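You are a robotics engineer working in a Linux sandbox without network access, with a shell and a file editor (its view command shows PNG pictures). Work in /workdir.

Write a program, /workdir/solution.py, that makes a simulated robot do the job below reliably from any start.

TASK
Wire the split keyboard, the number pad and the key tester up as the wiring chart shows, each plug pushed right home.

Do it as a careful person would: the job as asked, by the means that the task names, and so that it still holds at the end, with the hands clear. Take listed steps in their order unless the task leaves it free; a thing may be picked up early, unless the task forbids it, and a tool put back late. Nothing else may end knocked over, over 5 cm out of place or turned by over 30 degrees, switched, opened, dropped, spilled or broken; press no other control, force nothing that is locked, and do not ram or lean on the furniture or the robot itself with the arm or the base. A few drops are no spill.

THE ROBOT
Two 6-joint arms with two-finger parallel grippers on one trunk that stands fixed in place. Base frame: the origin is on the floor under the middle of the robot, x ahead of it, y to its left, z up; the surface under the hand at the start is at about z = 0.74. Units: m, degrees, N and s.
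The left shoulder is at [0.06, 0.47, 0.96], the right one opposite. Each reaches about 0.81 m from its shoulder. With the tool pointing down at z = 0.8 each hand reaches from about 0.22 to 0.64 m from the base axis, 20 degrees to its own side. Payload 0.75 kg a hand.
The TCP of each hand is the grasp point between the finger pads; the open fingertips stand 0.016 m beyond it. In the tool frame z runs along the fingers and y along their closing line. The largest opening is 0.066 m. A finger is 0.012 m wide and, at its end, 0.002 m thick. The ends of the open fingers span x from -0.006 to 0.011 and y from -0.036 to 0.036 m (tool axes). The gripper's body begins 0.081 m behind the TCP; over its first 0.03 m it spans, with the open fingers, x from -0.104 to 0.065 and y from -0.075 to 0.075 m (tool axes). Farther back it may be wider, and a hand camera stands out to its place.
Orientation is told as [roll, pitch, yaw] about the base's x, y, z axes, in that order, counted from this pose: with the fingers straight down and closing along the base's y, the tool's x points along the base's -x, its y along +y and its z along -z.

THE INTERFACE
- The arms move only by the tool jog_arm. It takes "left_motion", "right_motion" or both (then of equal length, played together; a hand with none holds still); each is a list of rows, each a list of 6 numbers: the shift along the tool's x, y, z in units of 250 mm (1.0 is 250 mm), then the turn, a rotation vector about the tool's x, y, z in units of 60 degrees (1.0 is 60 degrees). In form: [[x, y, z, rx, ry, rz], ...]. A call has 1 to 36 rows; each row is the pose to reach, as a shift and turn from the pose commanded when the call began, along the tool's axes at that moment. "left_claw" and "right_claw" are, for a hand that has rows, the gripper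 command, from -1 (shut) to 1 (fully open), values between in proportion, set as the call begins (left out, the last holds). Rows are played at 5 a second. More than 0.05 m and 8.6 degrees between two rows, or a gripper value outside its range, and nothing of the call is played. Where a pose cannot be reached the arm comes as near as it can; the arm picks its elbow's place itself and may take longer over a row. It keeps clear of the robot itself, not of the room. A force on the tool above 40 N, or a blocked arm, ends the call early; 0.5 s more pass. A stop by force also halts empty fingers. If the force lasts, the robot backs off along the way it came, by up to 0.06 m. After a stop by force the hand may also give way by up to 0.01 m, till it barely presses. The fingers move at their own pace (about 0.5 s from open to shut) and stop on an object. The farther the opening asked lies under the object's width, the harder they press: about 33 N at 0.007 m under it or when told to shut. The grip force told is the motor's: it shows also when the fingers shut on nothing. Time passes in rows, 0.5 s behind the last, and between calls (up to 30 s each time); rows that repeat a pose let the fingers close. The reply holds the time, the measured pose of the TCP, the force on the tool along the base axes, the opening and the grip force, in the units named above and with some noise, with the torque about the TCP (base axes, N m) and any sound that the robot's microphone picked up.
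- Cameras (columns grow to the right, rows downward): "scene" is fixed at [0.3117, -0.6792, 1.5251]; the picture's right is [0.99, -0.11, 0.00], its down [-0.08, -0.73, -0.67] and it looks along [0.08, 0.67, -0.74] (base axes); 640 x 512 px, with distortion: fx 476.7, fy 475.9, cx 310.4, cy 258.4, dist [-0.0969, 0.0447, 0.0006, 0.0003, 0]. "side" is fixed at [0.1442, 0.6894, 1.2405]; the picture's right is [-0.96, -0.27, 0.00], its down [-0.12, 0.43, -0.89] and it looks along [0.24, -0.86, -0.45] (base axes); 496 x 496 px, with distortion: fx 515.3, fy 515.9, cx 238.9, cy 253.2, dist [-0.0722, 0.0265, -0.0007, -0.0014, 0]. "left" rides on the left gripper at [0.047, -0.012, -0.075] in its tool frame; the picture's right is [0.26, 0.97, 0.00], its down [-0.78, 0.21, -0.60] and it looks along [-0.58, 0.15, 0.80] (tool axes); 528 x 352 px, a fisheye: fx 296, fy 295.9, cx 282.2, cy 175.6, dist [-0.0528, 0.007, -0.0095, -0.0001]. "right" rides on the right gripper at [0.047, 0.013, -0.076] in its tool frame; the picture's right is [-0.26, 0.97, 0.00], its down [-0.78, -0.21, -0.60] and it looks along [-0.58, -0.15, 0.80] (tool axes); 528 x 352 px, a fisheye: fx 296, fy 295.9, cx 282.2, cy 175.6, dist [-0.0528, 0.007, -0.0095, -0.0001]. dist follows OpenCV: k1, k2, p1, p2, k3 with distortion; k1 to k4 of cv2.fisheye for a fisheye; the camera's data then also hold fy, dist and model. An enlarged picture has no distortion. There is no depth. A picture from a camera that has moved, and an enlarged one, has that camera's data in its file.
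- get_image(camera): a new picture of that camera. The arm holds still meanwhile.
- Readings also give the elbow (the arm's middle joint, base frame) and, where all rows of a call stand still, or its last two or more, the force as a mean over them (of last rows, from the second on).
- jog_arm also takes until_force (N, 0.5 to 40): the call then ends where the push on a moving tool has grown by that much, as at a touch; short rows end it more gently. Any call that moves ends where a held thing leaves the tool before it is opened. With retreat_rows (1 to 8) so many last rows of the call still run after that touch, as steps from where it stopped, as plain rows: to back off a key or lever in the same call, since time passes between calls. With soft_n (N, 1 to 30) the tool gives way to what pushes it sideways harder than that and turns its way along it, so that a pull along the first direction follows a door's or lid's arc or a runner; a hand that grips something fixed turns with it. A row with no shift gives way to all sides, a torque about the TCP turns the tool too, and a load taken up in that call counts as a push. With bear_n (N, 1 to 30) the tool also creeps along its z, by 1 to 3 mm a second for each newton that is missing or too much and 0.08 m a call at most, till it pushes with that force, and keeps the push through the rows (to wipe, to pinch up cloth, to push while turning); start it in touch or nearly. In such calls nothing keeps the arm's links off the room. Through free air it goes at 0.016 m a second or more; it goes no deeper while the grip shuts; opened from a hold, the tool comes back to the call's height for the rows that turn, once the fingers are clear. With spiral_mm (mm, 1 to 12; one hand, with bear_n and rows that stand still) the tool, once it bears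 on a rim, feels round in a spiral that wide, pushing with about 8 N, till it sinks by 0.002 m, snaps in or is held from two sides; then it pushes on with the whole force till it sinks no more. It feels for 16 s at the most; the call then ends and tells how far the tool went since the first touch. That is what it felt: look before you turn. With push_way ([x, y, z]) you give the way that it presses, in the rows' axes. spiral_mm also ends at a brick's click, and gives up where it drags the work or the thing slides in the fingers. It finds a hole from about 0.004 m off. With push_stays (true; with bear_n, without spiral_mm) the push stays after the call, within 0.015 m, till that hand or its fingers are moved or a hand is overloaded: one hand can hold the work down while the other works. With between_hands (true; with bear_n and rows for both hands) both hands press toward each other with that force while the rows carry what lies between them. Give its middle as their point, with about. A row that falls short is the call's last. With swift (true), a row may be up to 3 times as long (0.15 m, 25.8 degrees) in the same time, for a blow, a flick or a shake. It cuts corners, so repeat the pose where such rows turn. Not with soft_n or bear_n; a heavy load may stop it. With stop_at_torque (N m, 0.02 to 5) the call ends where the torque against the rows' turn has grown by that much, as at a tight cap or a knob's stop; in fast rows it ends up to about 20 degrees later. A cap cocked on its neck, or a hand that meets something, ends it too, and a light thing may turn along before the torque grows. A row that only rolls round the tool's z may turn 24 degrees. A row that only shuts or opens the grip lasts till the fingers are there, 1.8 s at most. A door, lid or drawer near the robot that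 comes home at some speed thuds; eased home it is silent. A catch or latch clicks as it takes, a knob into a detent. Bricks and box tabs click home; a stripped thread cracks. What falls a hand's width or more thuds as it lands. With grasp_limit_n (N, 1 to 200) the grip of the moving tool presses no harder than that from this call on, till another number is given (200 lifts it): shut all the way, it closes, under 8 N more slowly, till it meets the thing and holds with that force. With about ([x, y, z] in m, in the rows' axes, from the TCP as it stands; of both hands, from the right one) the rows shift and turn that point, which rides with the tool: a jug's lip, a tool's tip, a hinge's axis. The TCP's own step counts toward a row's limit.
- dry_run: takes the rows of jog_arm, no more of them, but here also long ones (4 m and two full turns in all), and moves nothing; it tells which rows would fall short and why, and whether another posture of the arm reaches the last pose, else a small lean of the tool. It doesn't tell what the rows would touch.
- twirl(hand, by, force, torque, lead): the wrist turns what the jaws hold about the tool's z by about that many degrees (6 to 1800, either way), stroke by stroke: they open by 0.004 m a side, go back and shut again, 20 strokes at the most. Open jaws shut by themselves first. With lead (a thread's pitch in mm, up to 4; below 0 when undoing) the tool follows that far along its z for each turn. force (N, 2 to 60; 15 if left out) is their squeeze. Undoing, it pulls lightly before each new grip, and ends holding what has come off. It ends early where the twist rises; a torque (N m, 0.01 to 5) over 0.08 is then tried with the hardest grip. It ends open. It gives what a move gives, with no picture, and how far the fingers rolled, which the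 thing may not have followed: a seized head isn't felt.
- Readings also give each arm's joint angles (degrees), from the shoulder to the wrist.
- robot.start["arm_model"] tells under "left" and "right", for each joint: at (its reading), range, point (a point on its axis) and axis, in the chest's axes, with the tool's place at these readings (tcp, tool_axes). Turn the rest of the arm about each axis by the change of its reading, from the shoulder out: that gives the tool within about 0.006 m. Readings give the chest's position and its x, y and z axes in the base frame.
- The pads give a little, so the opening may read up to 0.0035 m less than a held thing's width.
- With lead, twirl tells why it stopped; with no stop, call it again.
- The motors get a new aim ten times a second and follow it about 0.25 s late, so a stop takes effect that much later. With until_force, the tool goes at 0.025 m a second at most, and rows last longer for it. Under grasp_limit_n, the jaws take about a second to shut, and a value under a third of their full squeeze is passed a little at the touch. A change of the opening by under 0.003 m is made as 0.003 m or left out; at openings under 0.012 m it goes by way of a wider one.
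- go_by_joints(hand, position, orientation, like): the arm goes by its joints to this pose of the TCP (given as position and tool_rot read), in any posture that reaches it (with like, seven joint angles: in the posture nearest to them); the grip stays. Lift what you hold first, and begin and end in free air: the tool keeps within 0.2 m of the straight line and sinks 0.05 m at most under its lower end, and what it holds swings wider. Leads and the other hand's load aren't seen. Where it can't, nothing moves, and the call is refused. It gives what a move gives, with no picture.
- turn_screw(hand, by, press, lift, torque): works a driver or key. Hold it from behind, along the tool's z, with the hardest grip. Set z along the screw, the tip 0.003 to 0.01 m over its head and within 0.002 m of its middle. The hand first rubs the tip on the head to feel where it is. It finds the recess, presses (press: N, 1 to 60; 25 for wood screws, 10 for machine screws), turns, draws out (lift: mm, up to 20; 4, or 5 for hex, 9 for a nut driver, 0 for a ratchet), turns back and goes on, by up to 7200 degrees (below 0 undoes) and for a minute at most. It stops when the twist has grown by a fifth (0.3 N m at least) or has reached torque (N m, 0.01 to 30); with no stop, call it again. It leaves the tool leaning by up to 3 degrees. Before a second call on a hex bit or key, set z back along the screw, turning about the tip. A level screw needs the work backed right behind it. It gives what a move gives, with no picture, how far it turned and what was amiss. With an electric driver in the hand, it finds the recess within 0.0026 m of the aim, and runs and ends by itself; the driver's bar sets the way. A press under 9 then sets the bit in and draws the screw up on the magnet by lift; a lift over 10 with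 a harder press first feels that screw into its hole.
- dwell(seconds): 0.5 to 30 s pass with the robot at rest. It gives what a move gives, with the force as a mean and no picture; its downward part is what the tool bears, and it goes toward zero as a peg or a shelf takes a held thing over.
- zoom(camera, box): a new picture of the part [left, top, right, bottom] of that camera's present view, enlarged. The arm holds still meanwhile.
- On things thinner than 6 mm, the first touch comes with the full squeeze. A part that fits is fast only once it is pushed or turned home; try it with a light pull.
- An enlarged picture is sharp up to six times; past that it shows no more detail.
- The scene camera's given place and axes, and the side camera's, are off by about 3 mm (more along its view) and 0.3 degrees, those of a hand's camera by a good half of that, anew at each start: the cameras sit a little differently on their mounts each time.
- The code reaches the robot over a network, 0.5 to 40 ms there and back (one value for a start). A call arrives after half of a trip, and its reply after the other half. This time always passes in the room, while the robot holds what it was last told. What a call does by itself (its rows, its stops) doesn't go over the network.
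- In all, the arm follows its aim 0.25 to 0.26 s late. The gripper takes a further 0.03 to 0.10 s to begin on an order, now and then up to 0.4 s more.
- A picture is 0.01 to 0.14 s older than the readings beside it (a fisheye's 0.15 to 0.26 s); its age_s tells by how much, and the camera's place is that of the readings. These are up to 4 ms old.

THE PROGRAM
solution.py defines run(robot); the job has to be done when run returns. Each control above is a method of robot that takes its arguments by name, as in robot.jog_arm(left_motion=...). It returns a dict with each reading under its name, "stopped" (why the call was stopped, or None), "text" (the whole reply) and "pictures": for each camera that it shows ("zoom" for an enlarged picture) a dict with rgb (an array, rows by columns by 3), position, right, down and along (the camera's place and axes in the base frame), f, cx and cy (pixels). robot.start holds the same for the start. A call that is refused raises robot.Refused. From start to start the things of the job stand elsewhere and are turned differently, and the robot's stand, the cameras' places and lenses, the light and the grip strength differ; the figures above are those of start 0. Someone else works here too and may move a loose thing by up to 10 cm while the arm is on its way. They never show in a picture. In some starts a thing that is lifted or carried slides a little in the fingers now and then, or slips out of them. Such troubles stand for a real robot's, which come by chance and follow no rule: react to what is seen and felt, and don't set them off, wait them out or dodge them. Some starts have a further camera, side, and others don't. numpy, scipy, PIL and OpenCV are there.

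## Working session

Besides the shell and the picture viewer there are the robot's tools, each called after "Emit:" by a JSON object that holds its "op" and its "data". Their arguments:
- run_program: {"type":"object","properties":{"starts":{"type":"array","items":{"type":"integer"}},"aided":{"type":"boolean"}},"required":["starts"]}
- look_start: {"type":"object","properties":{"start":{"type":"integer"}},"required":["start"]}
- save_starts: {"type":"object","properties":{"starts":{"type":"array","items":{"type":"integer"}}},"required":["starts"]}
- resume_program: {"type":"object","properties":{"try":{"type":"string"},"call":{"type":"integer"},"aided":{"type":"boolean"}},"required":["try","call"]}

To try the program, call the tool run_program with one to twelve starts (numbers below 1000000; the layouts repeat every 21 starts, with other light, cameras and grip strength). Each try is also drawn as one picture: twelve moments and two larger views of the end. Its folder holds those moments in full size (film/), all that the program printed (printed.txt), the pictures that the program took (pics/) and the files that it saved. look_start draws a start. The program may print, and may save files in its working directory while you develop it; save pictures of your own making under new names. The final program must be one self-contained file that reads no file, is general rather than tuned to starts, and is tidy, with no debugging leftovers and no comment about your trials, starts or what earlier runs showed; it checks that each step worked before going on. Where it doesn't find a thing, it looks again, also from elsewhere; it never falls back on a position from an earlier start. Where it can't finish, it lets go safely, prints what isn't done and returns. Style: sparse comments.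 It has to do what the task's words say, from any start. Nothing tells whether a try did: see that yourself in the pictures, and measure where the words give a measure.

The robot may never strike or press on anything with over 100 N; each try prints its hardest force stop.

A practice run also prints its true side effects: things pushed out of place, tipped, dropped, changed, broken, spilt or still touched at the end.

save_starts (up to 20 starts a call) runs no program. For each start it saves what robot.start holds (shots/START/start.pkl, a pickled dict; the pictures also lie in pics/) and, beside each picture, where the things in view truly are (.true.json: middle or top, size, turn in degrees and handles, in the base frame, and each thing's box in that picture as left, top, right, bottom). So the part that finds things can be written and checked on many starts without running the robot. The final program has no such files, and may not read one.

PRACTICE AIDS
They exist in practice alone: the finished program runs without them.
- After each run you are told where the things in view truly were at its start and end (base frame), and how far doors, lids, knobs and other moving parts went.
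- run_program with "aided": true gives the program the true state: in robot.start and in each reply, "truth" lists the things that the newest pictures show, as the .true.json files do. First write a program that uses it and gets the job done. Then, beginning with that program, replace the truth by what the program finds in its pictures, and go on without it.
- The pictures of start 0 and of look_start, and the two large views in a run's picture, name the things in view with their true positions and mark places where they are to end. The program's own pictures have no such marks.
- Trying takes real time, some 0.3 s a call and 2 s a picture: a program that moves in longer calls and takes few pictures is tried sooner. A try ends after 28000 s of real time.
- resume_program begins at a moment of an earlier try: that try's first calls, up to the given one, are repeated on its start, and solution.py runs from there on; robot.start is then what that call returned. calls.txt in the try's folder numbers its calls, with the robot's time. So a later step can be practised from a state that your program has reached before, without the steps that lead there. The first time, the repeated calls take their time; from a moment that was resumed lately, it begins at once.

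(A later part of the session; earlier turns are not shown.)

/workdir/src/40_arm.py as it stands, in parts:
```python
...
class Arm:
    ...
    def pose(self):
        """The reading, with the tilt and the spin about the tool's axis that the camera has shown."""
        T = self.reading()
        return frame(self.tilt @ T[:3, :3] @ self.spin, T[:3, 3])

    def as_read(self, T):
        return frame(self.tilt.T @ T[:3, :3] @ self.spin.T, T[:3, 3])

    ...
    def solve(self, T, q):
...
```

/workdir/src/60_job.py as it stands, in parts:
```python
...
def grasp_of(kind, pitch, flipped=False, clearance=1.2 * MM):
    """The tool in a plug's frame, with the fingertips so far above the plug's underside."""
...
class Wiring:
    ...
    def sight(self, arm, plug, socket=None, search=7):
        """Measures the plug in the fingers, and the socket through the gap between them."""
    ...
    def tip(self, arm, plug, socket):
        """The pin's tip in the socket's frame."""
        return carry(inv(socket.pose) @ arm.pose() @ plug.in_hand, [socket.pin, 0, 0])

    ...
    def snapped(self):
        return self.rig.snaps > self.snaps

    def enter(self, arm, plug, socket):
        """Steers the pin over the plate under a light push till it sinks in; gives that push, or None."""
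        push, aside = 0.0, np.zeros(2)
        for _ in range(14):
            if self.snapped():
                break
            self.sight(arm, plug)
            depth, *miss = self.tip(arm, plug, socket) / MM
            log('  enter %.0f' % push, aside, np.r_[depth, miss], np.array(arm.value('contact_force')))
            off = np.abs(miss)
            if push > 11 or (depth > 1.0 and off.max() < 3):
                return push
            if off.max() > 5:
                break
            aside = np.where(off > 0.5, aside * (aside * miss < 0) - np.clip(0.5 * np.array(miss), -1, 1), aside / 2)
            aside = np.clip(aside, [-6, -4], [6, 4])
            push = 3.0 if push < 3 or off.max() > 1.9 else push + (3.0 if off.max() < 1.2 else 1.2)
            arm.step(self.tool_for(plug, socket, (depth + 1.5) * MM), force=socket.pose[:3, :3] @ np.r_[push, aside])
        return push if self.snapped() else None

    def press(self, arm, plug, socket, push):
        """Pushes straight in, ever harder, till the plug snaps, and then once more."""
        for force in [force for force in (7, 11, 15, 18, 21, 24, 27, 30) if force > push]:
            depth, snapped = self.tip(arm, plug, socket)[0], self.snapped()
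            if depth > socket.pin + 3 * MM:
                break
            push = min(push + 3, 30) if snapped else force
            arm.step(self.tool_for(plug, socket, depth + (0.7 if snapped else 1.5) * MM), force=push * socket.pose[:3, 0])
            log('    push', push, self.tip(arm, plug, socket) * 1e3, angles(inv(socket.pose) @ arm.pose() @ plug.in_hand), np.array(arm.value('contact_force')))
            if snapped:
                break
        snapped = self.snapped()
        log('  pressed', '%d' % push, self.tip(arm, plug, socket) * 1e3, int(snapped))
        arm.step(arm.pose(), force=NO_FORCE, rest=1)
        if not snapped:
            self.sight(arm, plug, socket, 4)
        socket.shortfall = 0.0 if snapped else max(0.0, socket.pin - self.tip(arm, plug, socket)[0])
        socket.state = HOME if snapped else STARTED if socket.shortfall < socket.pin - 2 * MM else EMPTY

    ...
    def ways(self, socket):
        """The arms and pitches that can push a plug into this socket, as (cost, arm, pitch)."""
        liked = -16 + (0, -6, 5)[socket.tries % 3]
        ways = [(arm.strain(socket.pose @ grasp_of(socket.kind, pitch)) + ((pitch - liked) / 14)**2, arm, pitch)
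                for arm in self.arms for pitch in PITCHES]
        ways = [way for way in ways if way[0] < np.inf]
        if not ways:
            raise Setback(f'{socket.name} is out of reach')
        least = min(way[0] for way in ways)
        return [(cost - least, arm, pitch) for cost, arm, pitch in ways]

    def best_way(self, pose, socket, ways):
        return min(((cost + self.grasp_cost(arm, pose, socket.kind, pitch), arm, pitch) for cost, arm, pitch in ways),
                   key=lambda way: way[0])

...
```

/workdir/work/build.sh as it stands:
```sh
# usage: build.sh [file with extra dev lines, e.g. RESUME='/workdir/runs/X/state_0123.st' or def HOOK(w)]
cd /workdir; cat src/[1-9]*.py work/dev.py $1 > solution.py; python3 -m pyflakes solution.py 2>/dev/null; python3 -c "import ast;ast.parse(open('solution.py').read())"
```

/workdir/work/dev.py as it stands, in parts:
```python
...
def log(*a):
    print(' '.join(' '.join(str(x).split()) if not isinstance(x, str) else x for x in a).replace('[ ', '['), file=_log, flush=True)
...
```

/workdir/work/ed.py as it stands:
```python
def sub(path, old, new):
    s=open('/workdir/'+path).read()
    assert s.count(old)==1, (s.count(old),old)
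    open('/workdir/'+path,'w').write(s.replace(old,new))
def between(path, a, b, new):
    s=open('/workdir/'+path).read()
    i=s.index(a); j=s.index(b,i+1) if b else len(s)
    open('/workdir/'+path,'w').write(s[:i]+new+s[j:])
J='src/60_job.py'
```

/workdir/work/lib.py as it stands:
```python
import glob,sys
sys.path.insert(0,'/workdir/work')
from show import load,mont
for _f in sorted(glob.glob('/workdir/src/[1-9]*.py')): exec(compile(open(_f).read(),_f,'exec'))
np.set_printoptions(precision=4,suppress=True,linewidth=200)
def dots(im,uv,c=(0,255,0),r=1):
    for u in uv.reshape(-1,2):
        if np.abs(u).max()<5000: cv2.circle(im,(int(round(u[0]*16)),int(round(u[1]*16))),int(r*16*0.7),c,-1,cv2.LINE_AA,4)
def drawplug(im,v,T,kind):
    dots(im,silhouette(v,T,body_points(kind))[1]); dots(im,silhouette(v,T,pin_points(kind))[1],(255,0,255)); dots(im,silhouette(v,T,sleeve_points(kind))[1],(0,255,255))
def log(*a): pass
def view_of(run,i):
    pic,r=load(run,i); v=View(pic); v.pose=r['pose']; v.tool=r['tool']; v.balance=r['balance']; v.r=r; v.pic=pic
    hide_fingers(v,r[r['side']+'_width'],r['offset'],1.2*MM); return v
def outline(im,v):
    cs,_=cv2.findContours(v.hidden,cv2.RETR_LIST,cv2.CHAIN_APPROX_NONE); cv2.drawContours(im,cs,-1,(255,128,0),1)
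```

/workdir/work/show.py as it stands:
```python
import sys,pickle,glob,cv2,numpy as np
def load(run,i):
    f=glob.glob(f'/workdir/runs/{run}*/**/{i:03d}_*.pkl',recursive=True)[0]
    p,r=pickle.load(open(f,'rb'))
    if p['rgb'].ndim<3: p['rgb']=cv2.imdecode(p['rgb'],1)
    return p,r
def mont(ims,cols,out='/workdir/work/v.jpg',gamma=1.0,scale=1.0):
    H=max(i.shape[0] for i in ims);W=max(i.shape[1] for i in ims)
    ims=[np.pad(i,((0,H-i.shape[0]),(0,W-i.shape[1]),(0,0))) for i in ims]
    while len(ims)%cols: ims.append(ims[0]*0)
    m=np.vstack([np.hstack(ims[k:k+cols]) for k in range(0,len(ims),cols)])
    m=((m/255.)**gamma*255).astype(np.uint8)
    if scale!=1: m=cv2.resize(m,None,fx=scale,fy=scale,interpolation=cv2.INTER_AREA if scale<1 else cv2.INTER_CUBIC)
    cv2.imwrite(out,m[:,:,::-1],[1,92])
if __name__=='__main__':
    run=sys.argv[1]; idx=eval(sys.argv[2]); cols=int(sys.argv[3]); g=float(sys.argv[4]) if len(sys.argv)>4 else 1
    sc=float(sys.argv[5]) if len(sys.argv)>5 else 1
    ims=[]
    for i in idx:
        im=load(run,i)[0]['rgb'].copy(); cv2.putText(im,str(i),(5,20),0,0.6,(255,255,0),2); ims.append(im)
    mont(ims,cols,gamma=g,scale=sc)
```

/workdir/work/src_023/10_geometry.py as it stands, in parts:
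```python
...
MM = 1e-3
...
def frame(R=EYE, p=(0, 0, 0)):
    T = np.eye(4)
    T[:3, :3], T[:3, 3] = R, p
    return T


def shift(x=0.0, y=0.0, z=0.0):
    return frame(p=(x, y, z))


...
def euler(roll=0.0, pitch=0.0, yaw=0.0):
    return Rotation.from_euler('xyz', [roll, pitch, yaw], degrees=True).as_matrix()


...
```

Emit:
{"op": "run_program", "data": {"starts": [101,102,103,104,105,106,107,108]}}

```text
start 101: the program ran to its end; ended at 647 s after 535 calls; force stops 0; side effects: none; picture: runs/025_start101/film.png
truly, at the start (base frame, m): red cable middle [0.267, 0.127, 0.744]; red plug middle [0.367, 0.166, 0.745], turned -92.0 degrees; red plug middle [0.355, 0.077, 0.746], turned -90.0 degrees; yellow cable middle [0.337, 0.088, 0.743]; yellow plug middle [0.429, 0.142, 0.744], turned -87.0 degrees; yellow plug middle [0.433, 0.042, 0.744], turned -88.0 degrees; blue cable middle [0.3, -0.132, 0.742]; blue plug middle [0.415, -0.048, 0.744], turned -96.0 degrees; blue plug middle [0.395, -0.236, 0.744], turned -96.0 degrees; green cable middle [0.297, -0.337, 0.743]; green plug middle [0.389, -0.279, 0.745], turned -85.0 degrees; green plug middle [0.397, -0.379, 0.745], turned -85.0 degrees; main keyboard half middle [0.539, -0.145, 0.761], turned -85.0 degrees; second keyboard half middle [0.532, -0.321, 0.761], turned -94.0 degrees; power pack middle [0.522, 0.241, 0.773], turned -93.0 degrees; key tester middle [0.537, 0.121, 0.767], turned -93.0 degrees
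truly, at the end (base frame, m): red cable middle [0.392, 0.203, 0.754]; red plug middle [0.486, 0.244, 0.768], turned -90.0 degrees; red plug middle [0.486, 0.163, 0.768], turned -90.0 degrees; yellow cable middle [0.392, 0.033, 0.751]; yellow plug middle [0.486, 0.079, 0.768], turned -90.0 degrees; yellow plug middle [0.485, -0.013, 0.755], turned -90.0 degrees; blue cable middle [0.385, 0.008, 0.751]; blue plug middle [0.486, 0.121, 0.768], turned -90.0 degrees; blue plug middle [0.485, -0.108, 0.755], turned -90.0 degrees; green cable middle [0.392, -0.232, 0.747]; green plug middle [0.488, -0.183, 0.755], turned -90.0 degrees; green plug middle [0.489, -0.283, 0.755], turned -90.0 degrees; second keyboard half middle [0.549, -0.323, 0.761], turned -90.0 degrees; power pack middle [0.549, 0.244, 0.773], turned -90.0 degrees; main keyboard half middle [0.549, -0.143, 0.761], turned -90.0 degrees; key tester middle [0.549, 0.121, 0.767], turned -90.0 degrees

start 102: the program ran to its end; ended at 819 s after 657 calls; force stops 0; side effects: none; picture: runs/025_start102/film.png
truly, at the start (base frame, m): red cable middle [0.274, 0.155, 0.744]; red plug middle [0.385, 0.159, 0.745], turned -114.0 degrees; red plug middle [0.329, 0.062, 0.746], turned -122.0 degrees; yellow cable middle [0.318, 0.066, 0.743]; yellow plug middle [0.41, 0.12, 0.744], turned -88.0 degrees; yellow plug middle [0.412, 0.02, 0.744], turned -88.0 degrees; blue cable middle [0.293, -0.129, 0.742]; blue plug middle [0.397, -0.033, 0.744], turned -89.0 degrees; blue plug middle [0.399, -0.222, 0.744], turned -89.0 degrees; green cable middle [0.333, -0.338, 0.743]; green plug middle [0.425, -0.281, 0.745], turned -86.0 degrees; green plug middle [0.433, -0.381, 0.745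], turned -86.0 degrees; key tester middle [0.531, 0.129, 0.767], turned -87.0 degrees; main keyboard half middle [0.548, -0.153, 0.761], turned -90.0 degrees; number pad middle [0.544, -0.017, 0.761], turned -84.0 degrees; power pack middle [0.548, 0.25, 0.773], turned -90.0 degrees
truly, at the end (base frame, m): red cable middle [0.393, 0.212, 0.755]; red plug middle [0.486, 0.249, 0.768], turned -90.0 degrees; red plug middle [0.486, 0.173, 0.768], turned -90.0 degrees; yellow cable middle [0.393, 0.045, 0.751]; yellow plug middle [0.486, 0.089, 0.768], turned -90.0 degrees; yellow plug middle [0.485, -0.014, 0.755], turned -90.0 degrees; blue cable middle [0.389, 0.005, 0.751]; blue plug middle [0.486, 0.131, 0.768], turned -90.0 degrees; blue plug middle [0.484, -0.12, 0.755], turned -90.0 degrees; green cable middle [0.392, -0.23, 0.747]; green plug middle [0.488, -0.194, 0.755], turned -90.0 degrees; green plug middle [0.488, -0.268, 0.755], turned -90.0 degrees; second keyboard half middle [0.549, -0.308, 0.761], turned -90.0 degrees; power pack middle [0.549, 0.249, 0.773], turned -90.0 degrees; main keyboard half middle [0.549, -0.154, 0.761], turned -90.0 degrees; key tester middle [0.549, 0.131, 0.767], turned -90.0 degrees

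start 103: the program ran to its end; ended at 666 s after 556 calls; force stops 0; side effects: none; picture: runs/025_start103/film.png
truly, at the start (base frame, m): red cable middle [0.342, 0.18, 0.743]; red plug middle [0.416, 0.257, 0.745], turned -71.0 degrees; red plug middle [0.448, 0.162, 0.745], turned -72.0 degrees; yellow cable middle [0.288, 0.195, 0.744]; yellow plug middle [0.395, 0.214, 0.745], turned -106.0 degrees; yellow plug middle [0.36, 0.119, 0.745], turned -107.0 degrees; blue cable middle [0.318, -0.007, 0.742]; blue plug middle [0.425, 0.086, 0.744], turned -91.0 degrees; blue plug middle [0.421, -0.103, 0.744], turned -91.0 degrees; green cable middle [0.32, -0.218, 0.743]; green plug middle [0.409, -0.155, 0.745], turned -83.0 degrees; green plug middle [0.422, -0.254, 0.745], turned -83.0 degrees; main keyboard half middle [0.523, -0.163, 0.761], turned -94.0 degrees; number pad middle [0.536, -0.026, 0.761], turned -85.0 degrees; key tester middle [0.545, 0.12, 0.767], turned -89.0 degrees; power pack middle [0.548, 0.25, 0.773], turned -90.0 degrees
truly, at the end (base frame, m): red cable middle [0.393, 0.206, 0.754]; red plug middle [0.486, 0.25, 0.768], turned -90.0 degrees; red plug middle [0.486, 0.162, 0.768], turned -90.0 degrees; yellow cable middle [0.393, 0.027, 0.752]; yellow plug middle [0.486, 0.079, 0.768], turned -90.0 degrees; yellow plug middle [0.485, -0.023, 0.755], turned -90.0 degrees; blue cable middle [0.389, -0.005, 0.749]; blue plug middle [0.486, 0.121, 0.768], turned -90.0 degrees; blue plug middle [0.485, -0.129, 0.755], turned -90.0 degrees; green cable middle [0.392, -0.236, 0.747]; green plug middle [0.488, -0.204, 0.755], turned -90.0 degrees; green plug middle [0.488, -0.272, 0.755], turned -90.0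 degrees; second keyboard half middle [0.549, -0.312, 0.761], turned -90.0 degrees; power pack middle [0.549, 0.25, 0.773], turned -90.0 degrees; main keyboard half middle [0.549, -0.164, 0.761], turned -90.0 degrees; key tester middle [0.549, 0.12, 0.767], turned -90.0 degrees

start 104: the program ran to its end; ended at 879 s after 676 calls; force stops 0; side effects: none; picture: runs/025_start104/film.png
truly, at the start (base frame, m): red cable middle [0.341, 0.084, 0.744]; red plug middle [0.416, 0.158, 0.745], turned -73.0 degrees; red plug middle [0.446, 0.063, 0.745], turned -74.0 degrees; yellow cable middle [0.382, 0.061, 0.743]; yellow plug middle [0.475, 0.113, 0.744], turned -88.0 degrees; yellow plug middle [0.475, 0.014, 0.744], turned -90.0 degrees; blue cable middle [0.395, -0.179, 0.742]; blue plug middle [0.5, -0.084, 0.744], turned -90.0 degrees; blue plug middle [0.5, -0.273, 0.744], turned -89.0 degrees; green cable middle [0.335, -0.167, 0.744]; green plug middle [0.444, -0.157, 0.745], turned -113.0 degrees; green plug middle [0.405, -0.25, 0.745], turned -112.0 degrees; key tester middle [0.577, 0.119, 0.767], turned -91.0 degrees; main keyboard half middle [0.598, -0.153, 0.761], turned -90.0 degrees; second keyboard half middle [0.591, -0.319, 0.761], turned -86.0 degrees; power pack middle [0.59, 0.245, 0.773], turned -93.0 degrees
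truly, at the end (base frame, m): red cable middle [0.442, 0.203, 0.754]; red plug middle [0.536, 0.244, 0.768], turned -90.0 degrees; red plug middle [0.536, 0.161, 0.768], turned -90.0 degrees; yellow cable middle [0.443, 0.037, 0.751]; yellow plug middle [0.536, 0.077, 0.768], turned -90.0 degrees; yellow plug middle [0.535, -0.013, 0.755], turned -90.0 degrees; blue cable middle [0.437, -0.003, 0.751]; blue plug middle [0.536, 0.119, 0.768], turned -90.0 degrees; blue plug middle [0.534, -0.119, 0.755], turned -90.0 degrees; green cable middle [0.451, -0.223, 0.767]; green plug middle [0.538, -0.278, 0.755], turned -90.0 degrees; green plug middle [0.538, -0.194, 0.755], turned -77.0 degrees; second keyboard half middle [0.599, -0.318, 0.761], turned -90.0 degrees; power pack middle [0.599, 0.244, 0.773], turned -90.0 degrees; main keyboard half middle [0.599, -0.154, 0.761], turned -90.0 degrees; key tester middle [0.599, 0.119, 0.767], turned -90.0 degrees

start 105: the program ran to its end; ended at 716 s after 593 calls; force stops 0; side effects: none; picture: runs/025_start105/film.png
truly, at the start (base frame, m): red cable middle [0.319, 0.101, 0.743]; red plug middle [0.41, 0.156, 0.745], turned -87.0 degrees; red plug middle [0.416, 0.056, 0.745], turned -87.0 degrees; yellow cable middle [0.321, 0.167, 0.744]; yellow plug middle [0.424, 0.196, 0.744], turned -102.0 degrees; yellow plug middle [0.402, 0.099, 0.744], turned -102.0 degrees; blue cable middle [0.277, -0.125, 0.742]; blue plug middle [0.374, -0.021, 0.744], turned -85.0 degrees; blue plug middle [0.391, -0.21, 0.744], turned -84.0 degrees; green cable middle [0.319, -0.365, 0.743]; green plug middle [0.396, -0.289, 0.745], turned -73.0 degrees; green plug middle [0.426, -0.384, 0.745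], turned -73.0 degrees; key tester middle [0.538, 0.128, 0.767], turned -93.0 degrees; power pack middle [0.538, 0.249, 0.773], turned -89.0 degrees; number pad middle [0.528, -0.015, 0.761], turned -96.0 degrees; main keyboard half middle [0.535, -0.157, 0.761], turned -93.0 degrees
truly, at the end (base frame, m): red cable middle [0.393, 0.208, 0.754]; red plug middle [0.486, 0.249, 0.768], turned -90.0 degrees; red plug middle [0.486, 0.169, 0.768], turned -90.0 degrees; yellow cable middle [0.393, 0.037, 0.75]; yellow plug middle [0.486, 0.085, 0.767], turned -90.0 degrees; yellow plug middle [0.485, -0.014, 0.755], turned -90.0 degrees; blue cable middle [0.389, 0.002, 0.751]; blue plug middle [0.486, 0.127, 0.768], turned -90.0 degrees; blue plug middle [0.484, -0.125, 0.755], turned -90.0 degrees; green cable middle [0.392, -0.238, 0.747]; green plug middle [0.488, -0.2, 0.755], turned -90.0 degrees; green plug middle [0.488, -0.277, 0.755], turned -90.0 degrees; second keyboard half middle [0.549, -0.317, 0.761], turned -90.0 degrees; power pack middle [0.549, 0.249, 0.773], turned -90.0 degrees; main keyboard half middle [0.549, -0.159, 0.761], turned -90.0 degrees; key tester middle [0.549, 0.127, 0.767], turned -90.0 degrees

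start 106: the program ran to its end; ended at 638 s after 523 calls; force stops 0; side effects: none; picture: runs/025_start106/film.png
truly, at the start (base frame, m): red cable middle [0.317, 0.312, 0.744]; red plug middle [0.391, 0.384, 0.745], turned -73.0 degrees; red plug middle [0.423, 0.296, 0.745], turned -72.0 degrees; yellow cable middle [0.333, 0.3, 0.743]; yellow plug middle [0.432, 0.341, 0.744], turned -96.0 degrees; yellow plug middle [0.42, 0.241, 0.744], turned -94.0 degrees; blue cable middle [0.301, 0.138, 0.742]; blue plug middle [0.441, 0.163, 0.744], turned -121.0 degrees; blue plug middle [0.341, 0.002, 0.744], turned -121.0 degrees; green cable middle [0.279, -0.249, 0.743]; green plug middle [0.365, -0.182, 0.745], turned -80.0 degrees; green plug middle [0.383, -0.28, 0.745], turned -80.0 degrees; main keyboard half middle [0.536, -0.056, 0.761], turned -90.0 degrees; number pad middle [0.537, 0.079, 0.761], turned -87.0 degrees; power pack middle [0.544, 0.345, 0.773], turned -86.0 degrees; second keyboard half middle [0.548, -0.213, 0.761], turned -90.0 degrees
truly, at the end (base frame, m): red cable middle [0.407, 0.268, 0.762]; red plug middle [0.486, 0.346, 0.768], turned -90.0 degrees; red plug middle [0.486, 0.264, 0.768], turned -90.0 degrees; yellow cable middle [0.397, 0.148, 0.754]; yellow plug middle [0.486, 0.18, 0.768], turned -90.0 degrees; yellow plug middle [0.485, 0.079, 0.755], turned -90.0 degrees; blue cable middle [0.388, 0.1, 0.748]; blue plug middle [0.486, 0.222, 0.768], turned -90.0 degrees; blue plug middle [0.484, -0.023, 0.755], turned -90.0 degrees; green cable middle [0.392, -0.134, 0.747]; green plug middle [0.488, -0.097, 0.755], turned -90.0 degrees; green plug middle [0.488, -0.173, 0.755], turned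 -90.0 degrees; power pack middle [0.549, 0.346, 0.773], turned -90.0 degrees; key tester middle [0.549, 0.222, 0.767], turned -90.0 degrees; second keyboard half middle [0.549, -0.213, 0.761], turned -90.0 degrees; number pad middle [0.549, 0.079, 0.761], turned -90.0 degrees

start 107: the program ran to its end; ended at 662 s after 547 calls; force stops 0; side effects: none; picture: runs/025_start107/film.png
truly, at the start (base frame, m): red cable middle [0.289, 0.156, 0.743]; red plug middle [0.37, 0.225, 0.745], turned -78.0 degrees; red plug middle [0.391, 0.127, 0.745], turned -78.0 degrees; yellow cable middle [0.299, 0.108, 0.744]; yellow plug middle [0.386, 0.169, 0.744], turned -83.0 degrees; yellow plug middle [0.397, 0.07, 0.744], turned -83.0 degrees; blue cable middle [0.247, -0.062, 0.741]; blue plug middle [0.371, 0.012, 0.744], turned -100.0 degrees; blue plug middle [0.327, -0.186, 0.745], turned -109.0 degrees; green cable middle [0.29, -0.216, 0.743]; green plug middle [0.352, -0.124, 0.745], turned -61.0 degrees; green plug middle [0.397, -0.217, 0.745], turned -63.0 degrees; key tester middle [0.546, 0.171, 0.767], turned -91.0 degrees; power pack middle [0.541, 0.289, 0.773], turned -84.0 degrees; number pad middle [0.548, 0.036, 0.761], turned -90.0 degrees; main keyboard half middle [0.541, -0.107, 0.761], turned -90.0 degrees
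truly, at the end (base frame, m): red cable middle [0.392, 0.251, 0.755]; red plug middle [0.486, 0.291, 0.768], turned -89.0 degrees; red plug middle [0.486, 0.212, 0.768], turned -90.0 degrees; yellow cable middle [0.392, 0.083, 0.751]; yellow plug middle [0.486, 0.128, 0.768], turned -90.0 degrees; yellow plug middle [0.485, 0.036, 0.755], turned -90.0 degrees; blue cable middle [0.387, 0.05, 0.751]; blue plug middle [0.486, 0.17, 0.768], turned -90.0 degrees; blue plug middle [0.485, -0.073, 0.755], turned -90.0 degrees; green cable middle [0.392, -0.192, 0.747]; green plug middle [0.488, -0.147, 0.755], turned -90.0 degrees; green plug middle [0.488, -0.238, 0.755], turned -90.0 degrees; power pack middle [0.549, 0.291, 0.773], turned -90.0 degrees; second keyboard half middle [0.549, -0.278, 0.761], turned -90.0 degrees; key tester middle [0.549, 0.17, 0.767], turned -90.0 degrees; main keyboard half middle [0.549, -0.107, 0.761], turned -90.0 degrees

start 108: the program ran to its end; ended at 873 s after 682 calls; force stops 0; side effects: none; picture: runs/025_start108/film.png
truly, at the start (base frame, m): red cable middle [0.372, 0.125, 0.743]; red plug middle [0.471, 0.165, 0.745], turned -95.0 degrees; red plug middle [0.462, 0.066, 0.745], turned -95.0 degrees; yellow cable middle [0.34, 0.048, 0.744]; yellow plug middle [0.421, 0.121, 0.744], turned -74.0 degrees; yellow plug middle [0.441, 0.022, 0.744], turned -76.0 degrees; blue cable middle [0.354, -0.124, 0.742]; blue plug middle [0.447, -0.017, 0.744], turned -82.0 degrees; blue plug middle [0.471, -0.204, 0.744], turned -82.0 degrees; green cable middle [0.337, -0.328, 0.743]; green plug middle [0.408, -0.245, 0.745], turned -68.0 degrees; green plug middle [0.445, -0.338, 0.745],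 turned -68.0 degrees; main keyboard half middle [0.598, -0.153, 0.761], turned -90.0 degrees; key tester middle [0.582, 0.132, 0.767], turned -85.0 degrees; number pad middle [0.591, -0.018, 0.761], turned -97.0 degrees; power pack middle [0.576, 0.254, 0.773], turned -82.0 degrees
truly, at the end (base frame, m): red cable middle [0.449, 0.189, 0.755]; red plug middle [0.536, 0.252, 0.768], turned -89.0 degrees; red plug middle [0.536, 0.176, 0.768], turned -88.0 degrees; yellow cable middle [0.457, 0.069, 0.753]; yellow plug middle [0.536, 0.093, 0.768], turned -90.0 degrees; yellow plug middle [0.535, -0.021, 0.755], turned -91.0 degrees; blue cable middle [0.438, 0.008, 0.767]; blue plug middle [0.536, 0.135, 0.768], turned -90.0 degrees; blue plug middle [0.535, -0.118, 0.755], turned -90.0 degrees; green cable middle [0.442, -0.232, 0.747]; green plug middle [0.538, -0.193, 0.755], turned -90.0 degrees; green plug middle [0.538, -0.273, 0.755], turned -90.0 degrees; second keyboard half middle [0.599, -0.313, 0.761], turned -90.0 degrees; power pack middle [0.599, 0.252, 0.773], turned -90.0 degrees; main keyboard half middle [0.599, -0.153, 0.761], turned -90.0 degrees; key tester middle [0.599, 0.135, 0.767], turned -90.0 degrees
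```

```bash
cd /workdir; python3 work/sum.py 025 | grep -v "^[0-9]* [a-zA-Z12 ]* ([-0-9,|]*) [0-9.]* [a-z]* [-0-9]* [0-9.]* g[0-9.]* e[0-9] P[12][0-9] c[-0-9.]*$"
```

```text
== 025_start101
126 second half LINK (410,-376|-46) 2.67 right -16 0.0 g8.9 e2 P21 c0.2 c0.2 c0.1 c-0.1 c-0.1 c-0.1 c-0.0 c0.2 c0.2
== 025_start102
42 number pad USB (426,23|5) 2.64 right -20 0.0 g12.0 <STOP@53  the arm was blocked; > e4 P21 c-0.0
58 power pack OUT (398,151|-25) 2.63 left -12 0.1 g9.9 e3 P21 c1.3 c1.3
72 again power pack OUT 1.2740990385932027 g9.9 e3 P30(miss [9.4, -0.3, -0.3]) c0.1
80 key tester POWER (355,37|-69) 2.56 left -16 0.0 land-18/202 !!the red plug lies under a cable
126 key tester POWER (355,28|-68) 2.55 left -20 0.0 DRAG(r) g2.4
145 key tester POWER (349,131|-66) 2.56 left -12 0.5 g9.9 e2 P18 c0.1 c0.0 c0.2 c-0.0 c0.1 c0.5 c0.5 c-0.1 c0.2 c0.6
165 again number pad USB 0.9467027410795986 g12.0 <STOP@168  the arm was blocked; > <STOP@168  the arm was blocked; > <STOP@168  the arm was blocked; > <STOP@168  the arm was blocked; > e2 P30(miss [6.1, -0.1, 0.1]) c-0.2 c0.1 c0.2 c-0.0 c0.1 c-0.2 c-0.1 c0.2 c0.6
== 025_start103
132 key tester USB 2 (416,213|64) 2.29 left -16 0.0 roll1/11 g14.9 e3 P18 c0.0 c0.3 c0.1 c-0.0 c-0.0 c-0.0 c-0.1 c0.1 c0.3
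== 025_start104
39 number pad USB (489,15|12) 2.62 right -32 0.0 g12.0 !!the yellow plug sits badly in the fingers lay(426,-17|0)
74 key tester USB 1 (515,-84|0) 2.41 left 0 inf SHIFT(b 1 -16 F) g15.1 lay(426,28|0)
102 second half LINK (444,-158|-80) 2.17 right -16 0.0 land+12/37 g9.0 e2 P30 c0.0
114 main half LINK (420,-127|63) 2.34 right -16 0.0 land+12/0 g12.6 !!the green plug was not gripped cleanly
134 number pad USB (449,-36|-42) 2.66 right -32 inf SHIFT(y 0 -16 F) g12.0 lay(473,60|40)
150 main half LINK (400,-131|75) 2.63 right -20 0.0 roll-41/-4 down[3.3, 3.3, 4.3] g8.8 !!the green plug sits badly in the fingers lay(475,-205|0)
155 main half LINK (465,-180|50) 2.26 right -12 0.0 g9.0 e2 P24 c0.0 c0.3 c0.3 c-0.0 c0.1 c-0.2 c-0.2 c0.0 c0.1
== 025_start105
26 number pad USB (411,101|-9) 2.72 left -28 1.2 g12.1 <STOP@40  the arm was blocked; > e6 P21 c0.0
59 key tester USB 2 (443,199|44) 2.39 left -40 2.9 land+6/0 g15.2 e6 P18 c0.4
78 power pack OUT (459,192|141) 2.25 left 0 inf DRAG(r) g3.1
99 key tester USB 1 (393,-30|6) 2.55 left -16 0.0 land-18/0 down[-7.1, -4.9, 2.0] g15.2 e3 P18 c-0.1
140 second half LINK (435,-385|-36) 2.65 right -16 0.0 g9.0 e2 P21 c0.1 c0.3 c0.1 c-0.1 c0.3 c-0.0 c-0.2 c0.1 c0.1
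== 025_start106
73 key tester POWER (434,302|42) 2.44 left -16 0.0 down[4.5, -3.2, 5.8] g9.9 e2 P21 c0.1
98 power pack OUT (378,346|68) 2.34 left -16 0.0 land-6/0 g9.9 e2 P18 c0.2
121 second half LINK (389,-280|-48) 2.61 right -16 0.0 g8.9 e2 P18 c0.3 c0.2 c0.1 c-0.0 c-0.1 c-0.2 c-0.1 c0.3 c0.3
== 025_start107
96 key tester POWER (414,123|-38) 2.21 left -16 0.0 land-24/14 g10.0 e2 P18 c0.1
122 main half USB (359,-194|-77) 2.58 right -16 0.0 g12.0 e3 P18 c-0.1 c0.2 c0.1 c-0.1 c-0.1 c-0.1 c-0.1 c0.3 c0.3
== 025_start108
71 number pad USB (457,3|-52) 2.57 right -28 inf SHIFT(y 0 -16 F) land-6/0 g12.0 lay(474,56|40)
77 number pad USB (477,51|6) 2.71 right -40 2.0 g12.0 <STOP@90  the arm was blocked; > <STOP@90  the arm was blocked; > <STOP@90  the arm was blocked; > <STOP@90  the arm was blocked; > e5 P30(miss [5.1, 0.6, 6.9])
95 key tester USB 1 (466,-16|8) 2.36 left -28 2.7 land-6/2 g15.0 e3 P18 c-0.0
125 main half LINK (419,-246|18) 2.34 right -12 0.2 g9.0 e1 P21 c1.3 c1.2
135 again main half LINK 1.2664957127107639 g9.0 e1 P30(miss [13.1, 0.1, -0.2]) c0.1
154 number pad USB (522,-1|-12) 2.61 right -28 inf SHIFT(y 0 -24 F) g12.0 lay(451,-18|0)
166 number pad USB (460,-15|-22) 2.17 right -32 1.1 g12.0 e4 P18 c-0.1 c0.3 c0.2 c-0.2 c-0.2 c-0.2 c-0.1 c0.1 c0.3
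```

```bash
cd /workdir; grep -n "" runs/025_start108/log.txt | awk -F: '/pic 84 /{f=1} /pic 93 /{f=0} f' | cut -c1-150 | grep -v "pic " | head -50; echo; grep -n "" runs/025_start105/log.txt | awk -F: '/pic 38 /{f=1} /pic 42 /{f=0} f' | cut -c1-150 | grep -v "pic " | head -20;  python3 work/show.py 025_start108 "[81,85,90,91,92,93]" 6 0.6 0.45; cp work/v.jpg work/v1.jpg; python3 work/show.py 025_start104 "[114,149,153,159,166,173]" 6 0.6 0.45; python3 -c "
import cv2,numpy as np
cv2.imwrite('work/v.jpg',np.vstack([cv2.imread('work/v1.jpg'),cv2.imread('work/v.jpg')]))"
```

```text
377:  hand [-5.9 -1.7 24.1] [0.5 40.7 -0.4] 0.97
378:  sock [0.2 1.1 0.1] 0.83 0.73 [88.7 34.3] TIP [-7.3 0.3 -0.2] [0.4 -0.2 -0.2]
379:  glide -6.5 [-7.3 0.3 -0.2]
380:  glide -4.5 [-4.8 1.2 0.5]
382:  hand [-5.9 -1.7 24.3] [0.5 40.8 -0.4] 0.96
383:  sock [-0.1 1.4 0.1] 0.78 0.76 [85.3 28.4] TIP [-4.1 -0.6 -0.2] [0.7 -0.3 -0.3]
384:  glide -3.5 [-4.1 -0.6 -0.2]
386:  hand [-5.9 -1.7 24.1] [0.5 40.8 -0.4] 0.88
387:  enter 0 [0. 0.] [-3.1 1.4 -1.5] [-6.2 -4.8 1.3]
389:  hand [-5.9 -1.6 24.2] [0.4 40.8 -0.3] 0.95
390:  enter 3 [-0.7 0.7] [-2.8 0.9 -0.8] [-7. -2.5 0.9]
392:  hand [-5.9 -1.6 24.1] [0.5 40.7 -0.2] 0.96
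393:  enter 6 [-1.2 1.1] [-2.7 0.9 -1. ] [-5.9 2.6 -1.6]
395:  hand [-5.9 -1.6 24.1] [0.5 40.8 -0. ] 0.96
396:  enter 9 [-1.6 1.6] [-2.7 1. -1.1] [-12.5 0.4 -1.9]
398:  hand [-5.9 -1.6 24.1] [0.6 40.8 0. ] 0.92
399:  enter 12 [-2.1 2.2] [-2.6 1. -1.2] [-15.8 1.3 -1.3]
400:    push 15 [-2.6 0.8 -1.1] [-0. 0.2 0.1] [-16.1 -0.1 -1.7]
401:    push 18 [-2.6 0.8 -1.4] [0.2 -0.1 0.1] [-18.1 1.8 0.7]
402:   [345 jog_arm t=445.4] stops so far: 1 stopped in row 4 (right hand): the arm was blocked; the commanded pose is now the measured one
403:    push 21 [-3.1 0.3 -1. ] [-0.3 0.1 0.4] [-2.4 -2.8 0.3]
404:   [346 jog_arm t=446.9] stops so far: 2 stopped in row 5 (right hand): the arm was blocked; the commanded pose is now the measured one
405:    push 24 [-2.9 0.8 -0.9] [0.3 0.1 0. ] [-2.1 -2.7 0.2]
406:   [347 jog_arm t=448.6] stops so far: 3 stopped in row 6 (right hand): the arm was blocked; the commanded pose is now the measured one
407:    push 27 [-1.4 1.4 1.3] [0. -0.1 0.5] [-1.1 -1.5 0.7]
408:   [348 jog_arm t=450.1] stops so far: 4 stopped in row 6 (right hand): the arm was blocked; the commanded pose is now the measured one
409:    push 30 [5.1 0.6 6.9] [0.6 -0.8 -0. ] [0.6 1.3 0.5]
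410:  pressed 30 [5.1 0.6 6.9] 0
412:  hand [-7.9 -0.8 27.7] [-0. 45. 0.3] 0.49
414:    cand usb_c [552.7 -21.7 755.7] [-0.2 0.8 -0.6] 0.84 1.00 0.95 1.00
415:  sockets usb_c [553.3 -21.6 755.9] -0.6 [0.3 1.4 -0. ] 2.4
416:ROUND 5 call 355

203:  hand [-8. 2.2 22.4] [-1.4 27.9 -0.7] 0.89
204:  enter 5 [-1. 2.4] [-1.5 0.9 -1.1] [-5.6 -1.1 -4. ]
206:  hand [-8. 2.2 22.4] [-1.4 28. -0.7] 0.85
207:  enter 8 [-1.5 3. ] [-1.6 0.6 -1. ] [-12.4 4.9 0. ]
209:  hand [-8. 2.2 22.4] [-1.4 28. -0.7] 0.89
210:  enter 11 [-1.8 3.5] [-1.6 0.7 -0.9] [-13.7 2.8 -4.1]
211:    push 15 [1.8 0.5 2.5] [-0.1 0.1 -0. ] [-16.8 3.5 -5.2]
212:   [188 jog_arm t=224.5] heard: snap
213:    push 18 [4.9 1.1 0.6] [0.2 0.3 0.3] [-21. 2.5 2.2]
214:   [189 jog_arm t=225.6] stops so far: 1 stopped in row 4 (left hand): the arm was blocked; the commanded pose is now the measured one
215:    push 21 [4.7 0.6 0.8] [0.3 0.3 0.3] [-0.7 0.3 1.4]
216:  pressed 21 [4.7 0.6 0.8] 1
218:  check number pad USB 1.00 1.00 0.82 [0.5 0.2 -0.7] [-0. 0.2 0. ] 0.00
219:ROUND 1 call 196
```

View /workdir/work/v.jpg

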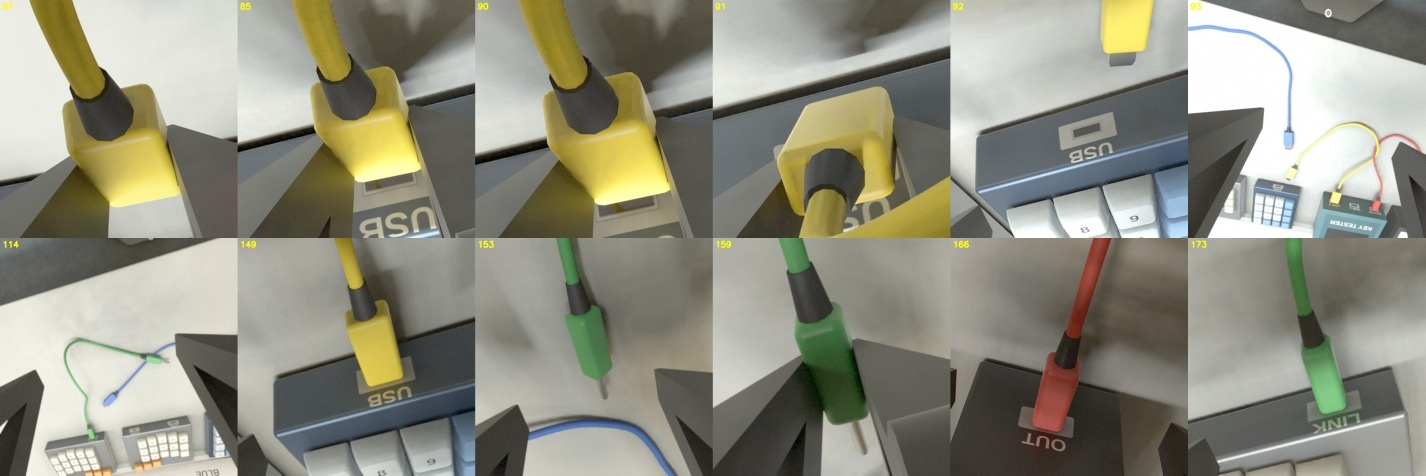

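```bash
cd /workdir/work; cat > t2.py <<'EOF'
from lib import *
import pickle
def world(run,call):
    d=f'/workdir/runs/{run}'
    class R: pass
    r=R(); r.start=pickle.load(open(d+'/first.st','rb'))
    w=Wiring(r); S=pickle.load(open(d+'/state_%04d.st'%call,'rb')); vars(w).update(S['w'])
    for o,v in zip(w.sockets+w.arms,S['s']+S['a']): vars(o).update(v)
    return w
if __name__=='__main__':
    w=world('025_start108',355); s=w.sockets[4]; s.pose[:3,3]=[0.549,-0.021,0.754]; s.tries=0
    print([(round(c,1),a.side,p) for c,a,p in w.ways(s)])
    for a in w.arms:
        for p in (-16,-20,-24,-28,-32,-40):
            print(a.side,p,np.degrees(a.solve(a.as_read(s.pose@grasp_of('usb_c',p)),a.q0)).round(),end=' | ')
        print()
    a=w.arms[1]; print(np.degrees(a.limits).round().T)
    for yaw in (-50,-25,0,25,50):
        print('yaw',yaw,np.degrees(a.solve(a.as_read(frame(euler(yaw=yaw),[0.45,-0.02,0.744])@grasp_of('usb_c',-28)),a.q0)).round())
        for x in (0.42,0.47):
            print(x,' '.join('%s%d:%.0f'%(ar.side[0],p,min(c,9)) for y in np.arange(0.1,-0.15,-0.03) for c,ar,p in [w.best_way(frame(euler(yaw=yaw),[x,y,0.744]),s,w.ways(s))]))
EOF
python3 t2.py
```

```text
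[(np.float64(0.7), 'right', -28), (np.float64(0.0), 'right', -32), (np.float64(0.3), 'right', -36), (np.float64(1.1), 'right', -40)]
left -16 [ 50.  73.  23. -15.  72.  51.] | left -20 [ 51.  74.  23. -19.  70.  53.] | left -24 [ 52.  74.  23. -23.  67.  56.] | left -28 [ 53.  74.  25. -28.  64.  59.] | left -32 [ 54.  81.  12. -31.  68.  59.] | left -40 [ 56.  73.  33. -44.  56.  73.] | 
right -16 [ 47.  71.  27. -13.  71.  49.] | right -20 [ 48.  74.  21. -17.  71.  50.] | right -24 [ 49.  69.  33. -22.  63.  55.] | right -28 [ 50.  66.  40. -27.  58.  60.] | right -32 [ 51.  64.  46. -33.  53.  65.] | right -40 [ 53.  62.  53. -46.  48.  78.] | 
[[-175. -104.    2. -175. -105. -175.]
 [ 175.   70.  178.  175.  126.  175.]]
yaw -50 [ 60.  82.  10. -27.  97. 106.]
0.42 r-28:9 r-28:9 r-28:9 r-28:9 r-28:9 r-28:2 r-32:0 r-32:0 r-32:0
0.47 r-28:9 r-28:9 r-28:9 r-28:9 r-28:9 r-28:9 r-28:2 r-32:0 r-32:0
yaw -25 [ 60.  63.  48. -32.  69.  94.]
0.42 r-28:9 r-28:9 r-28:9 r-28:4 r-32:0 r-32:0 r-32:0 r-32:0 r-32:0
0.47 r-28:9 r-28:9 r-28:9 r-28:9 r-32:2 r-32:0 r-32:0 r-32:0 r-32:0
yaw 0 [ 59.  53.  70. -35.  47.  78.]
0.42 r-28:9 r-28:9 r-32:0 r-32:0 r-32:0 r-32:0 r-32:0 r-32:0 r-32:0
0.47 r-28:9 r-28:9 r-36:2 r-32:0 r-32:0 r-32:0 r-32:0 r-32:0 r-32:0
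yaw 25 [ 55.  47.  81. -31.  30.  51.]
0.42 r-36:0 r-32:0 r-32:0 r-32:0 r-32:0 r-32:0 r-32:1 r-32:2 r-32:3
0.47 r-40:4 r-32:0 r-32:0 r-32:0 r-32:0 r-32:0 r-32:1 r-28:2 r-28:3
yaw 50 [49. 45. 85. -2. 21. -2.]
0.42 r-32:0 r-32:0 r-32:1 r-28:1 r-28:2 r-28:3 r-28:5 r-28:6 r-28:9
0.47 r-36:0 r-32:0 r-32:0 r-32:1 r-28:1 r-28:1 r-28:2 r-28:3 r-28:4
```

```bash
cd /workdir/work; cat > t3.py <<'EOF'
import glob,re,sys
import numpy as np
rows=[]
for d in sorted(glob.glob('/workdir/runs/02[3-9]_*')):
    tr=[];job=''
    for l in open(d+'/log.txt'):
        w=l.split()
        if not w: continue
        n=[float(x) for x in re.findall(r'-?\d+\.?\d*',l[l.find('['):])] if '[' in l else []
        if w[0]=='JOB': tr=[]; job=l[4:l.find('[')]+' '.join(w[-4:-2])
        if w[0]=='enter': tr.append((int(w[1]),*n[2:5]))
        if w[0]=='push': tr.append((-int(float(w[1])),*n[:3]))
        if w[0]=='pressed':
            e=[t for t in tr if t[0]>=5]
            if e and min(t[1] for t in e)<-0.3: print(d[14:],job,' '.join('%d:%.1f,%.1f,%.1f'%t for t in tr if t[0])[:230],'| %s'%n[:4])
            tr=[]
EOF
python3 t3.py
```

```text
024_start34 main half USB right -32 3:-0.8,1.1,0.5 6:-0.6,1.0,0.4 9:-0.5,0.8,0.4 12:-0.4,0.6,0.3 | [5.4, -0.5, 0.9, 1.0]
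025_start103 number pad USB left -36 3:-2.4,-2.0,0.1 3:-2.0,-1.9,0.9 4:-1.5,-0.3,0.9 7:-0.6,-0.2,1.0 10:0.6,-0.6,1.0 -16:4.1,-0.5,1.2 | [4.1, -0.5, 1.2, 1.0]
025_start105 number pad USB left -28 3:-1.7,1.0,-1.6 4:-1.6,1.0,-1.4 5:-1.5,0.9,-1.1 8:-1.6,0.6,-1.0 11:-1.6,0.7,-0.9 -15:1.8,0.5,2.5 -18:4.9,1.1,0.6 -21:4.7,0.6,0.8 | [4.7, 0.6, 0.8, 1.0]
025_start105 key tester USB 2 left -40 3:-6.1,-1.3,-0.7 4:-6.0,-1.2,-0.6 5:-5.8,-1.2,-0.6 8:-4.2,-0.5,1.1 11:-1.6,-0.4,1.4 -15:2.7,-0.3,1.2 -18:3.2,-0.1,1.2 | [3.2, -0.1, 1.2, 1.0]
025_start108 number pad USB right -40 3:-2.8,0.9,-0.8 6:-2.7,0.9,-1.0 9:-2.7,1.0,-1.1 12:-2.6,1.0,-1.2 -15:-2.6,0.8,-1.1 -18:-2.6,0.8,-1.4 -21:-3.1,0.3,-1.0 -24:-2.9,0.8,-0.9 -27:-1.4,1.4,1.3 -30:5.1,0.6,6.9 | [5.1, 0.6, 6.9, 0.0]
```

```bash
cd /workdir/work; cat > e.py <<'EOF'
from ed import *
sub(J,'''        push, aside = 0.0, np.zeros(2)
        for _ in range(14):
            if self.snapped():
                break
            self.sight(arm, plug)
            depth, *miss = self.tip(arm, plug, socket) / MM
''','''        push, aside, depth = 0.0, np.zeros(2), -np.inf
        for _ in range(14):
            if self.snapped():
                break
            self.sight(arm, plug)
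            reached = self.tip(arm, plug, socket)[0]
            if push > 4 and reached < min(-0.7, depth + 0.3) * MM:
                # The pin bears on the plate, so that is nearer along the line of sight than it looked.
                ray = (socket.pose - arm.pose() @ arm.camera)[:3, 3]
                socket.pose = shift(*ray * reached / (ray @ socket.pose[:3, 0])) @ socket.pose
                log('  nearer', reached * 1e3)
                push = 3.0
            depth, *miss = self.tip(arm, plug, socket) / MM
''')
sub(J,'''            if depth > socket.pin + 3 * MM:
                break
''','''            if depth > socket.pin + 3 * MM or (force > 18 and depth < 0.5 * MM and not snapped):
                break
''')
sub(J,"+ ((pitch - liked) / 14)**2, arm, pitch)","+ ((pitch - liked) / 14)**2 + max(0, -32 - pitch) / 3,\n                 arm, pitch)")
EOF
python3 e.py && cd .. && sh work/build.sh && grep -n "def ways" -A12 src/60_job.py; grep -n "" runs/025_start102/log.txt | awk -F: '/pic 66 /{f=1} /pic 78 /{f=0} /pic 159 /{f=1} /pic 171 /{f=0} f' | cut -c1-150 | grep -v "pic \|hand \[" | head -60
```

```text
723:    def ways(self, socket):
724-        """The arms and pitches that can push a plug into this socket, as (cost, arm, pitch)."""
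725-        liked = -16 + (0, -6, 5)[socket.tries % 3]
726-        ways = [(arm.strain(socket.pose @ grasp_of(socket.kind, pitch)) + ((pitch - liked) / 14)**2 + max(0, -32 - pitch) / 3,
727-                 arm, pitch)
728-                for arm in self.arms for pitch in PITCHES]
729-        ways = [way for way in ways if way[0] < np.inf]
730-        if not ways:
731-            raise Setback(f'{socket.name} is out of reach')
732-        least = min(way[0] for way in ways)
733-        return [(cost - least, arm, pitch) for cost, arm, pitch in ways]
734-
735-    def best_way(self, pose, socket, ways):
297:  sock [-0.3 0.1 -0.2] 0.90 1.00 [94.2 55. ] TIP [-5.3 -1. 0.4] [-0.1 -0.3 0. ]
298:  glide -6.5 [-5.3 -1. 0.4]
299:  glide -4.5 [-3.4 1.2 1. ]
302:  sock [0.2 -0. 0. ] 0.88 1.00 [93.7 50.3] TIP [-3.7 0.4 0.3] [-0.2 -0.4 0.2]
303:  glide -3.5 [-3.7 0.4 0.3]
306:  enter 0 [0. 0.] [-0.1 -0.2 -0.2] [-2.6 1.7 0.8]
309:  enter 3 [0. 0.] [0.7 -0.6 -0.6] [-5. 0.3 0.8]
312:  enter 6 [0.3 0.3] [2.2 -0.6 -0.4] [-6.6 -0.9 0.2]
313:    push 7 [2.3 -0.5 -0.3] [-0. 0.1 -0. ] [-6.7 -0.4 -3.2]
314:    push 11 [3.6 0.1 -0.2] [-0. 0. -0.] [-8.6 -2.3 -3.3]
315:    push 15 [5. -0.1 -0.4] [-0. 0.1 0.1] [-13.5 -0.7 -3.4]
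316:   [272 jog_arm t=333.1] heard: snap
317:    push 18 [8.8 -0.4 0.9] [-0.2 -0.3 0.1] [-18.7 1.4 0.2]
318:    push 21 [9.2 -0.4 1.2] [-0.1 -0.3 -0.3] [-23. 1.5 2. ]
319:  pressed 21 [9.2 -0.4 1.2] 1
321:  check power pack OUT 0.97 1.00 0.93 [0.3 0.2 -1.8] [-1.3 -0.1 0. ] 0.00
323:  check power pack OUT 0.94 1.00 0.87 [-0.1 -0.1 -1.5] [-1.3 -0. 0. ] 0.00
324:ROUND 3 call 281
325:JOB again power pack OUT 1.2740990385932027
327:  plug red barrel [498.3 255. 762.7] [1.7 -0.6 0.9] 1.78 0.93
329:  plug red barrel [498.3 255.9 764.7] [0.3 -0.8 0.4] 1.54 0.96
330:  plug red barrel [517.3 262.6 760.7] [-3. -1.1 29.7] 1.23 0.33
331:  down [0.1 -0.8 -1. ] [-1.9 1.2 0.8]
332:  grip 9.9 33.3
335:    push 7 [8.6 -0.2 0.1] [0. -0.2 0.1] [-11.1 2.4 3.4]
336:    push 11 [8.8 -0.3 -0.1] [0.1 0.4 0.2] [-18.8 3.3 5. ]
337:    push 15 [8.9 -0.3 -0.1] [-0. 0.4 0. ] [-18.3 0.1 2.3]
338:    push 18 [9.3 -0.1 -0.4] [-0. 0.2 0.5] [-23.3 1.1 6.7]
339:    push 21 [9.3 -0.4 -0.4] [-0. 0.3 0.2] [-26.8 1.6 2.6]
340:    push 24 [9.3 -0.3 -0.3] [-0. 0.3 0.3] [-26.8 0.6 0.5]
341:    push 27 [9.4 -0.3 -0.3] [-0.1 0.3 0.3] [-27.4 -0.5 -0.1]
342:    push 30 [9.4 -0.3 -0.3] [-0.1 0.3 0.3] [-29.3 -1.4 -2.3]
343:  pressed 30 [9.4 -0.3 -0.3] 0
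347:  check power pack OUT 0.97 1.00 0.94 [1.5 0.2 -1.7] [-0.1 -0. 0. ] 0.00
348:ROUND 4 call 305
662:  check key tester USB 1 0.97 1.00 0.89 [0.7 0.3 -0.7] [0. 0.3 0. ] 0.00
664:  check key tester USB 2 0.96 0.97 0.82 [0.8 0.4 -0.8] [-0.1 0.3 0. ] 0.00
666:  check number pad USB 0.95 1.00 0.79 [0.2 0.1 -0.8] [-0.5 0.1 0. ] 0.47
668:  check number pad USB 0.77 1.00 0.75 [-0.3 0. -0.3] [-0.5 0.1 0. ] 0.44
670:  check main half USB 0.81 1.00 0.87 [0.5 -0.2 -0.5] [0.1 -0.2 0. ] 0.00
672:  check main half LINK 0.80 1.00 0.87 [1.2 -0.3 -1.8] [-0.2 -0. 0. ] 0.00
674:  check second half LINK 0.83 1.00 0.90 [0.9 -0.2 -2. ] [-0.6 0.1 0. ] 0.00
675:ROUND 12 call 601
676:JOB again number pad USB 0.9467027410795986
678:  plug yellow usb_c [502.5 -14.6 753.8] [-0.5 -0.2 -6.3] 1.60 0.99
680:  plug yellow usb_c [502.3 -15.1 753.7] [0.2 -0.8 -6.5] 1.55 0.93
681:  down [-0.8 0.6 1.3] [-2.3 -2.1 0.4]
682:  lower [-0.9 0.3 -0.4] [-2.4 -4.1 0.9]
683:  grip 12.0 33.1
686:    push 7 [5.8 0.4 -0. ] [-0.1 -0.2 -0.1] [-5.8 3.6 -0.3]
687:    push 11 [6.1 0.5 -0.2] [-0.1 -0. 0.2] [-15.9 -6.3 4.1]
688:    push 15 [6.2 0.6 -0.3] [-0. 0. 0.3] [-15.7 1.2 6.4]
689:    push 18 [6.3 0.3 -0.2] [-0.1 -0. 0.1] [-21.3 -2. 1.2]
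690:   [619 jog_arm t=767.3] stops so far: 2 stopped in row 4 (right hand): the arm was blocked; the commanded pose is now the measured one
691:    push 21 [6.1 0.1 -0.1] [-0.2 0.1 0.1] [-0.1 -0.9 2.3]
692:   [620 jog_arm t=768.9] stops so far: 3 stopped in row 6 (right hand): the arm was blocked; the commanded pose is now the measured one
693:    push 24 [6.1 -0. -0. ] [-0.1 0. -0.2] [-1.5 -2. 1.2]
694:   [621 jog_arm t=770.4] stops so far: 4 stopped in row 5 (right hand): the arm was blocked; the commanded pose is now the measured one
695:    push 27 [5.8 -0.1 0.1] [0. 0.3 -0.2] [0.8 -0.2 0.7]
696:   [622 jog_arm t=772.0] stops so far: 5 stopped in row 6 (right hand): the arm was blocked; the commanded pose is now the measured one
```

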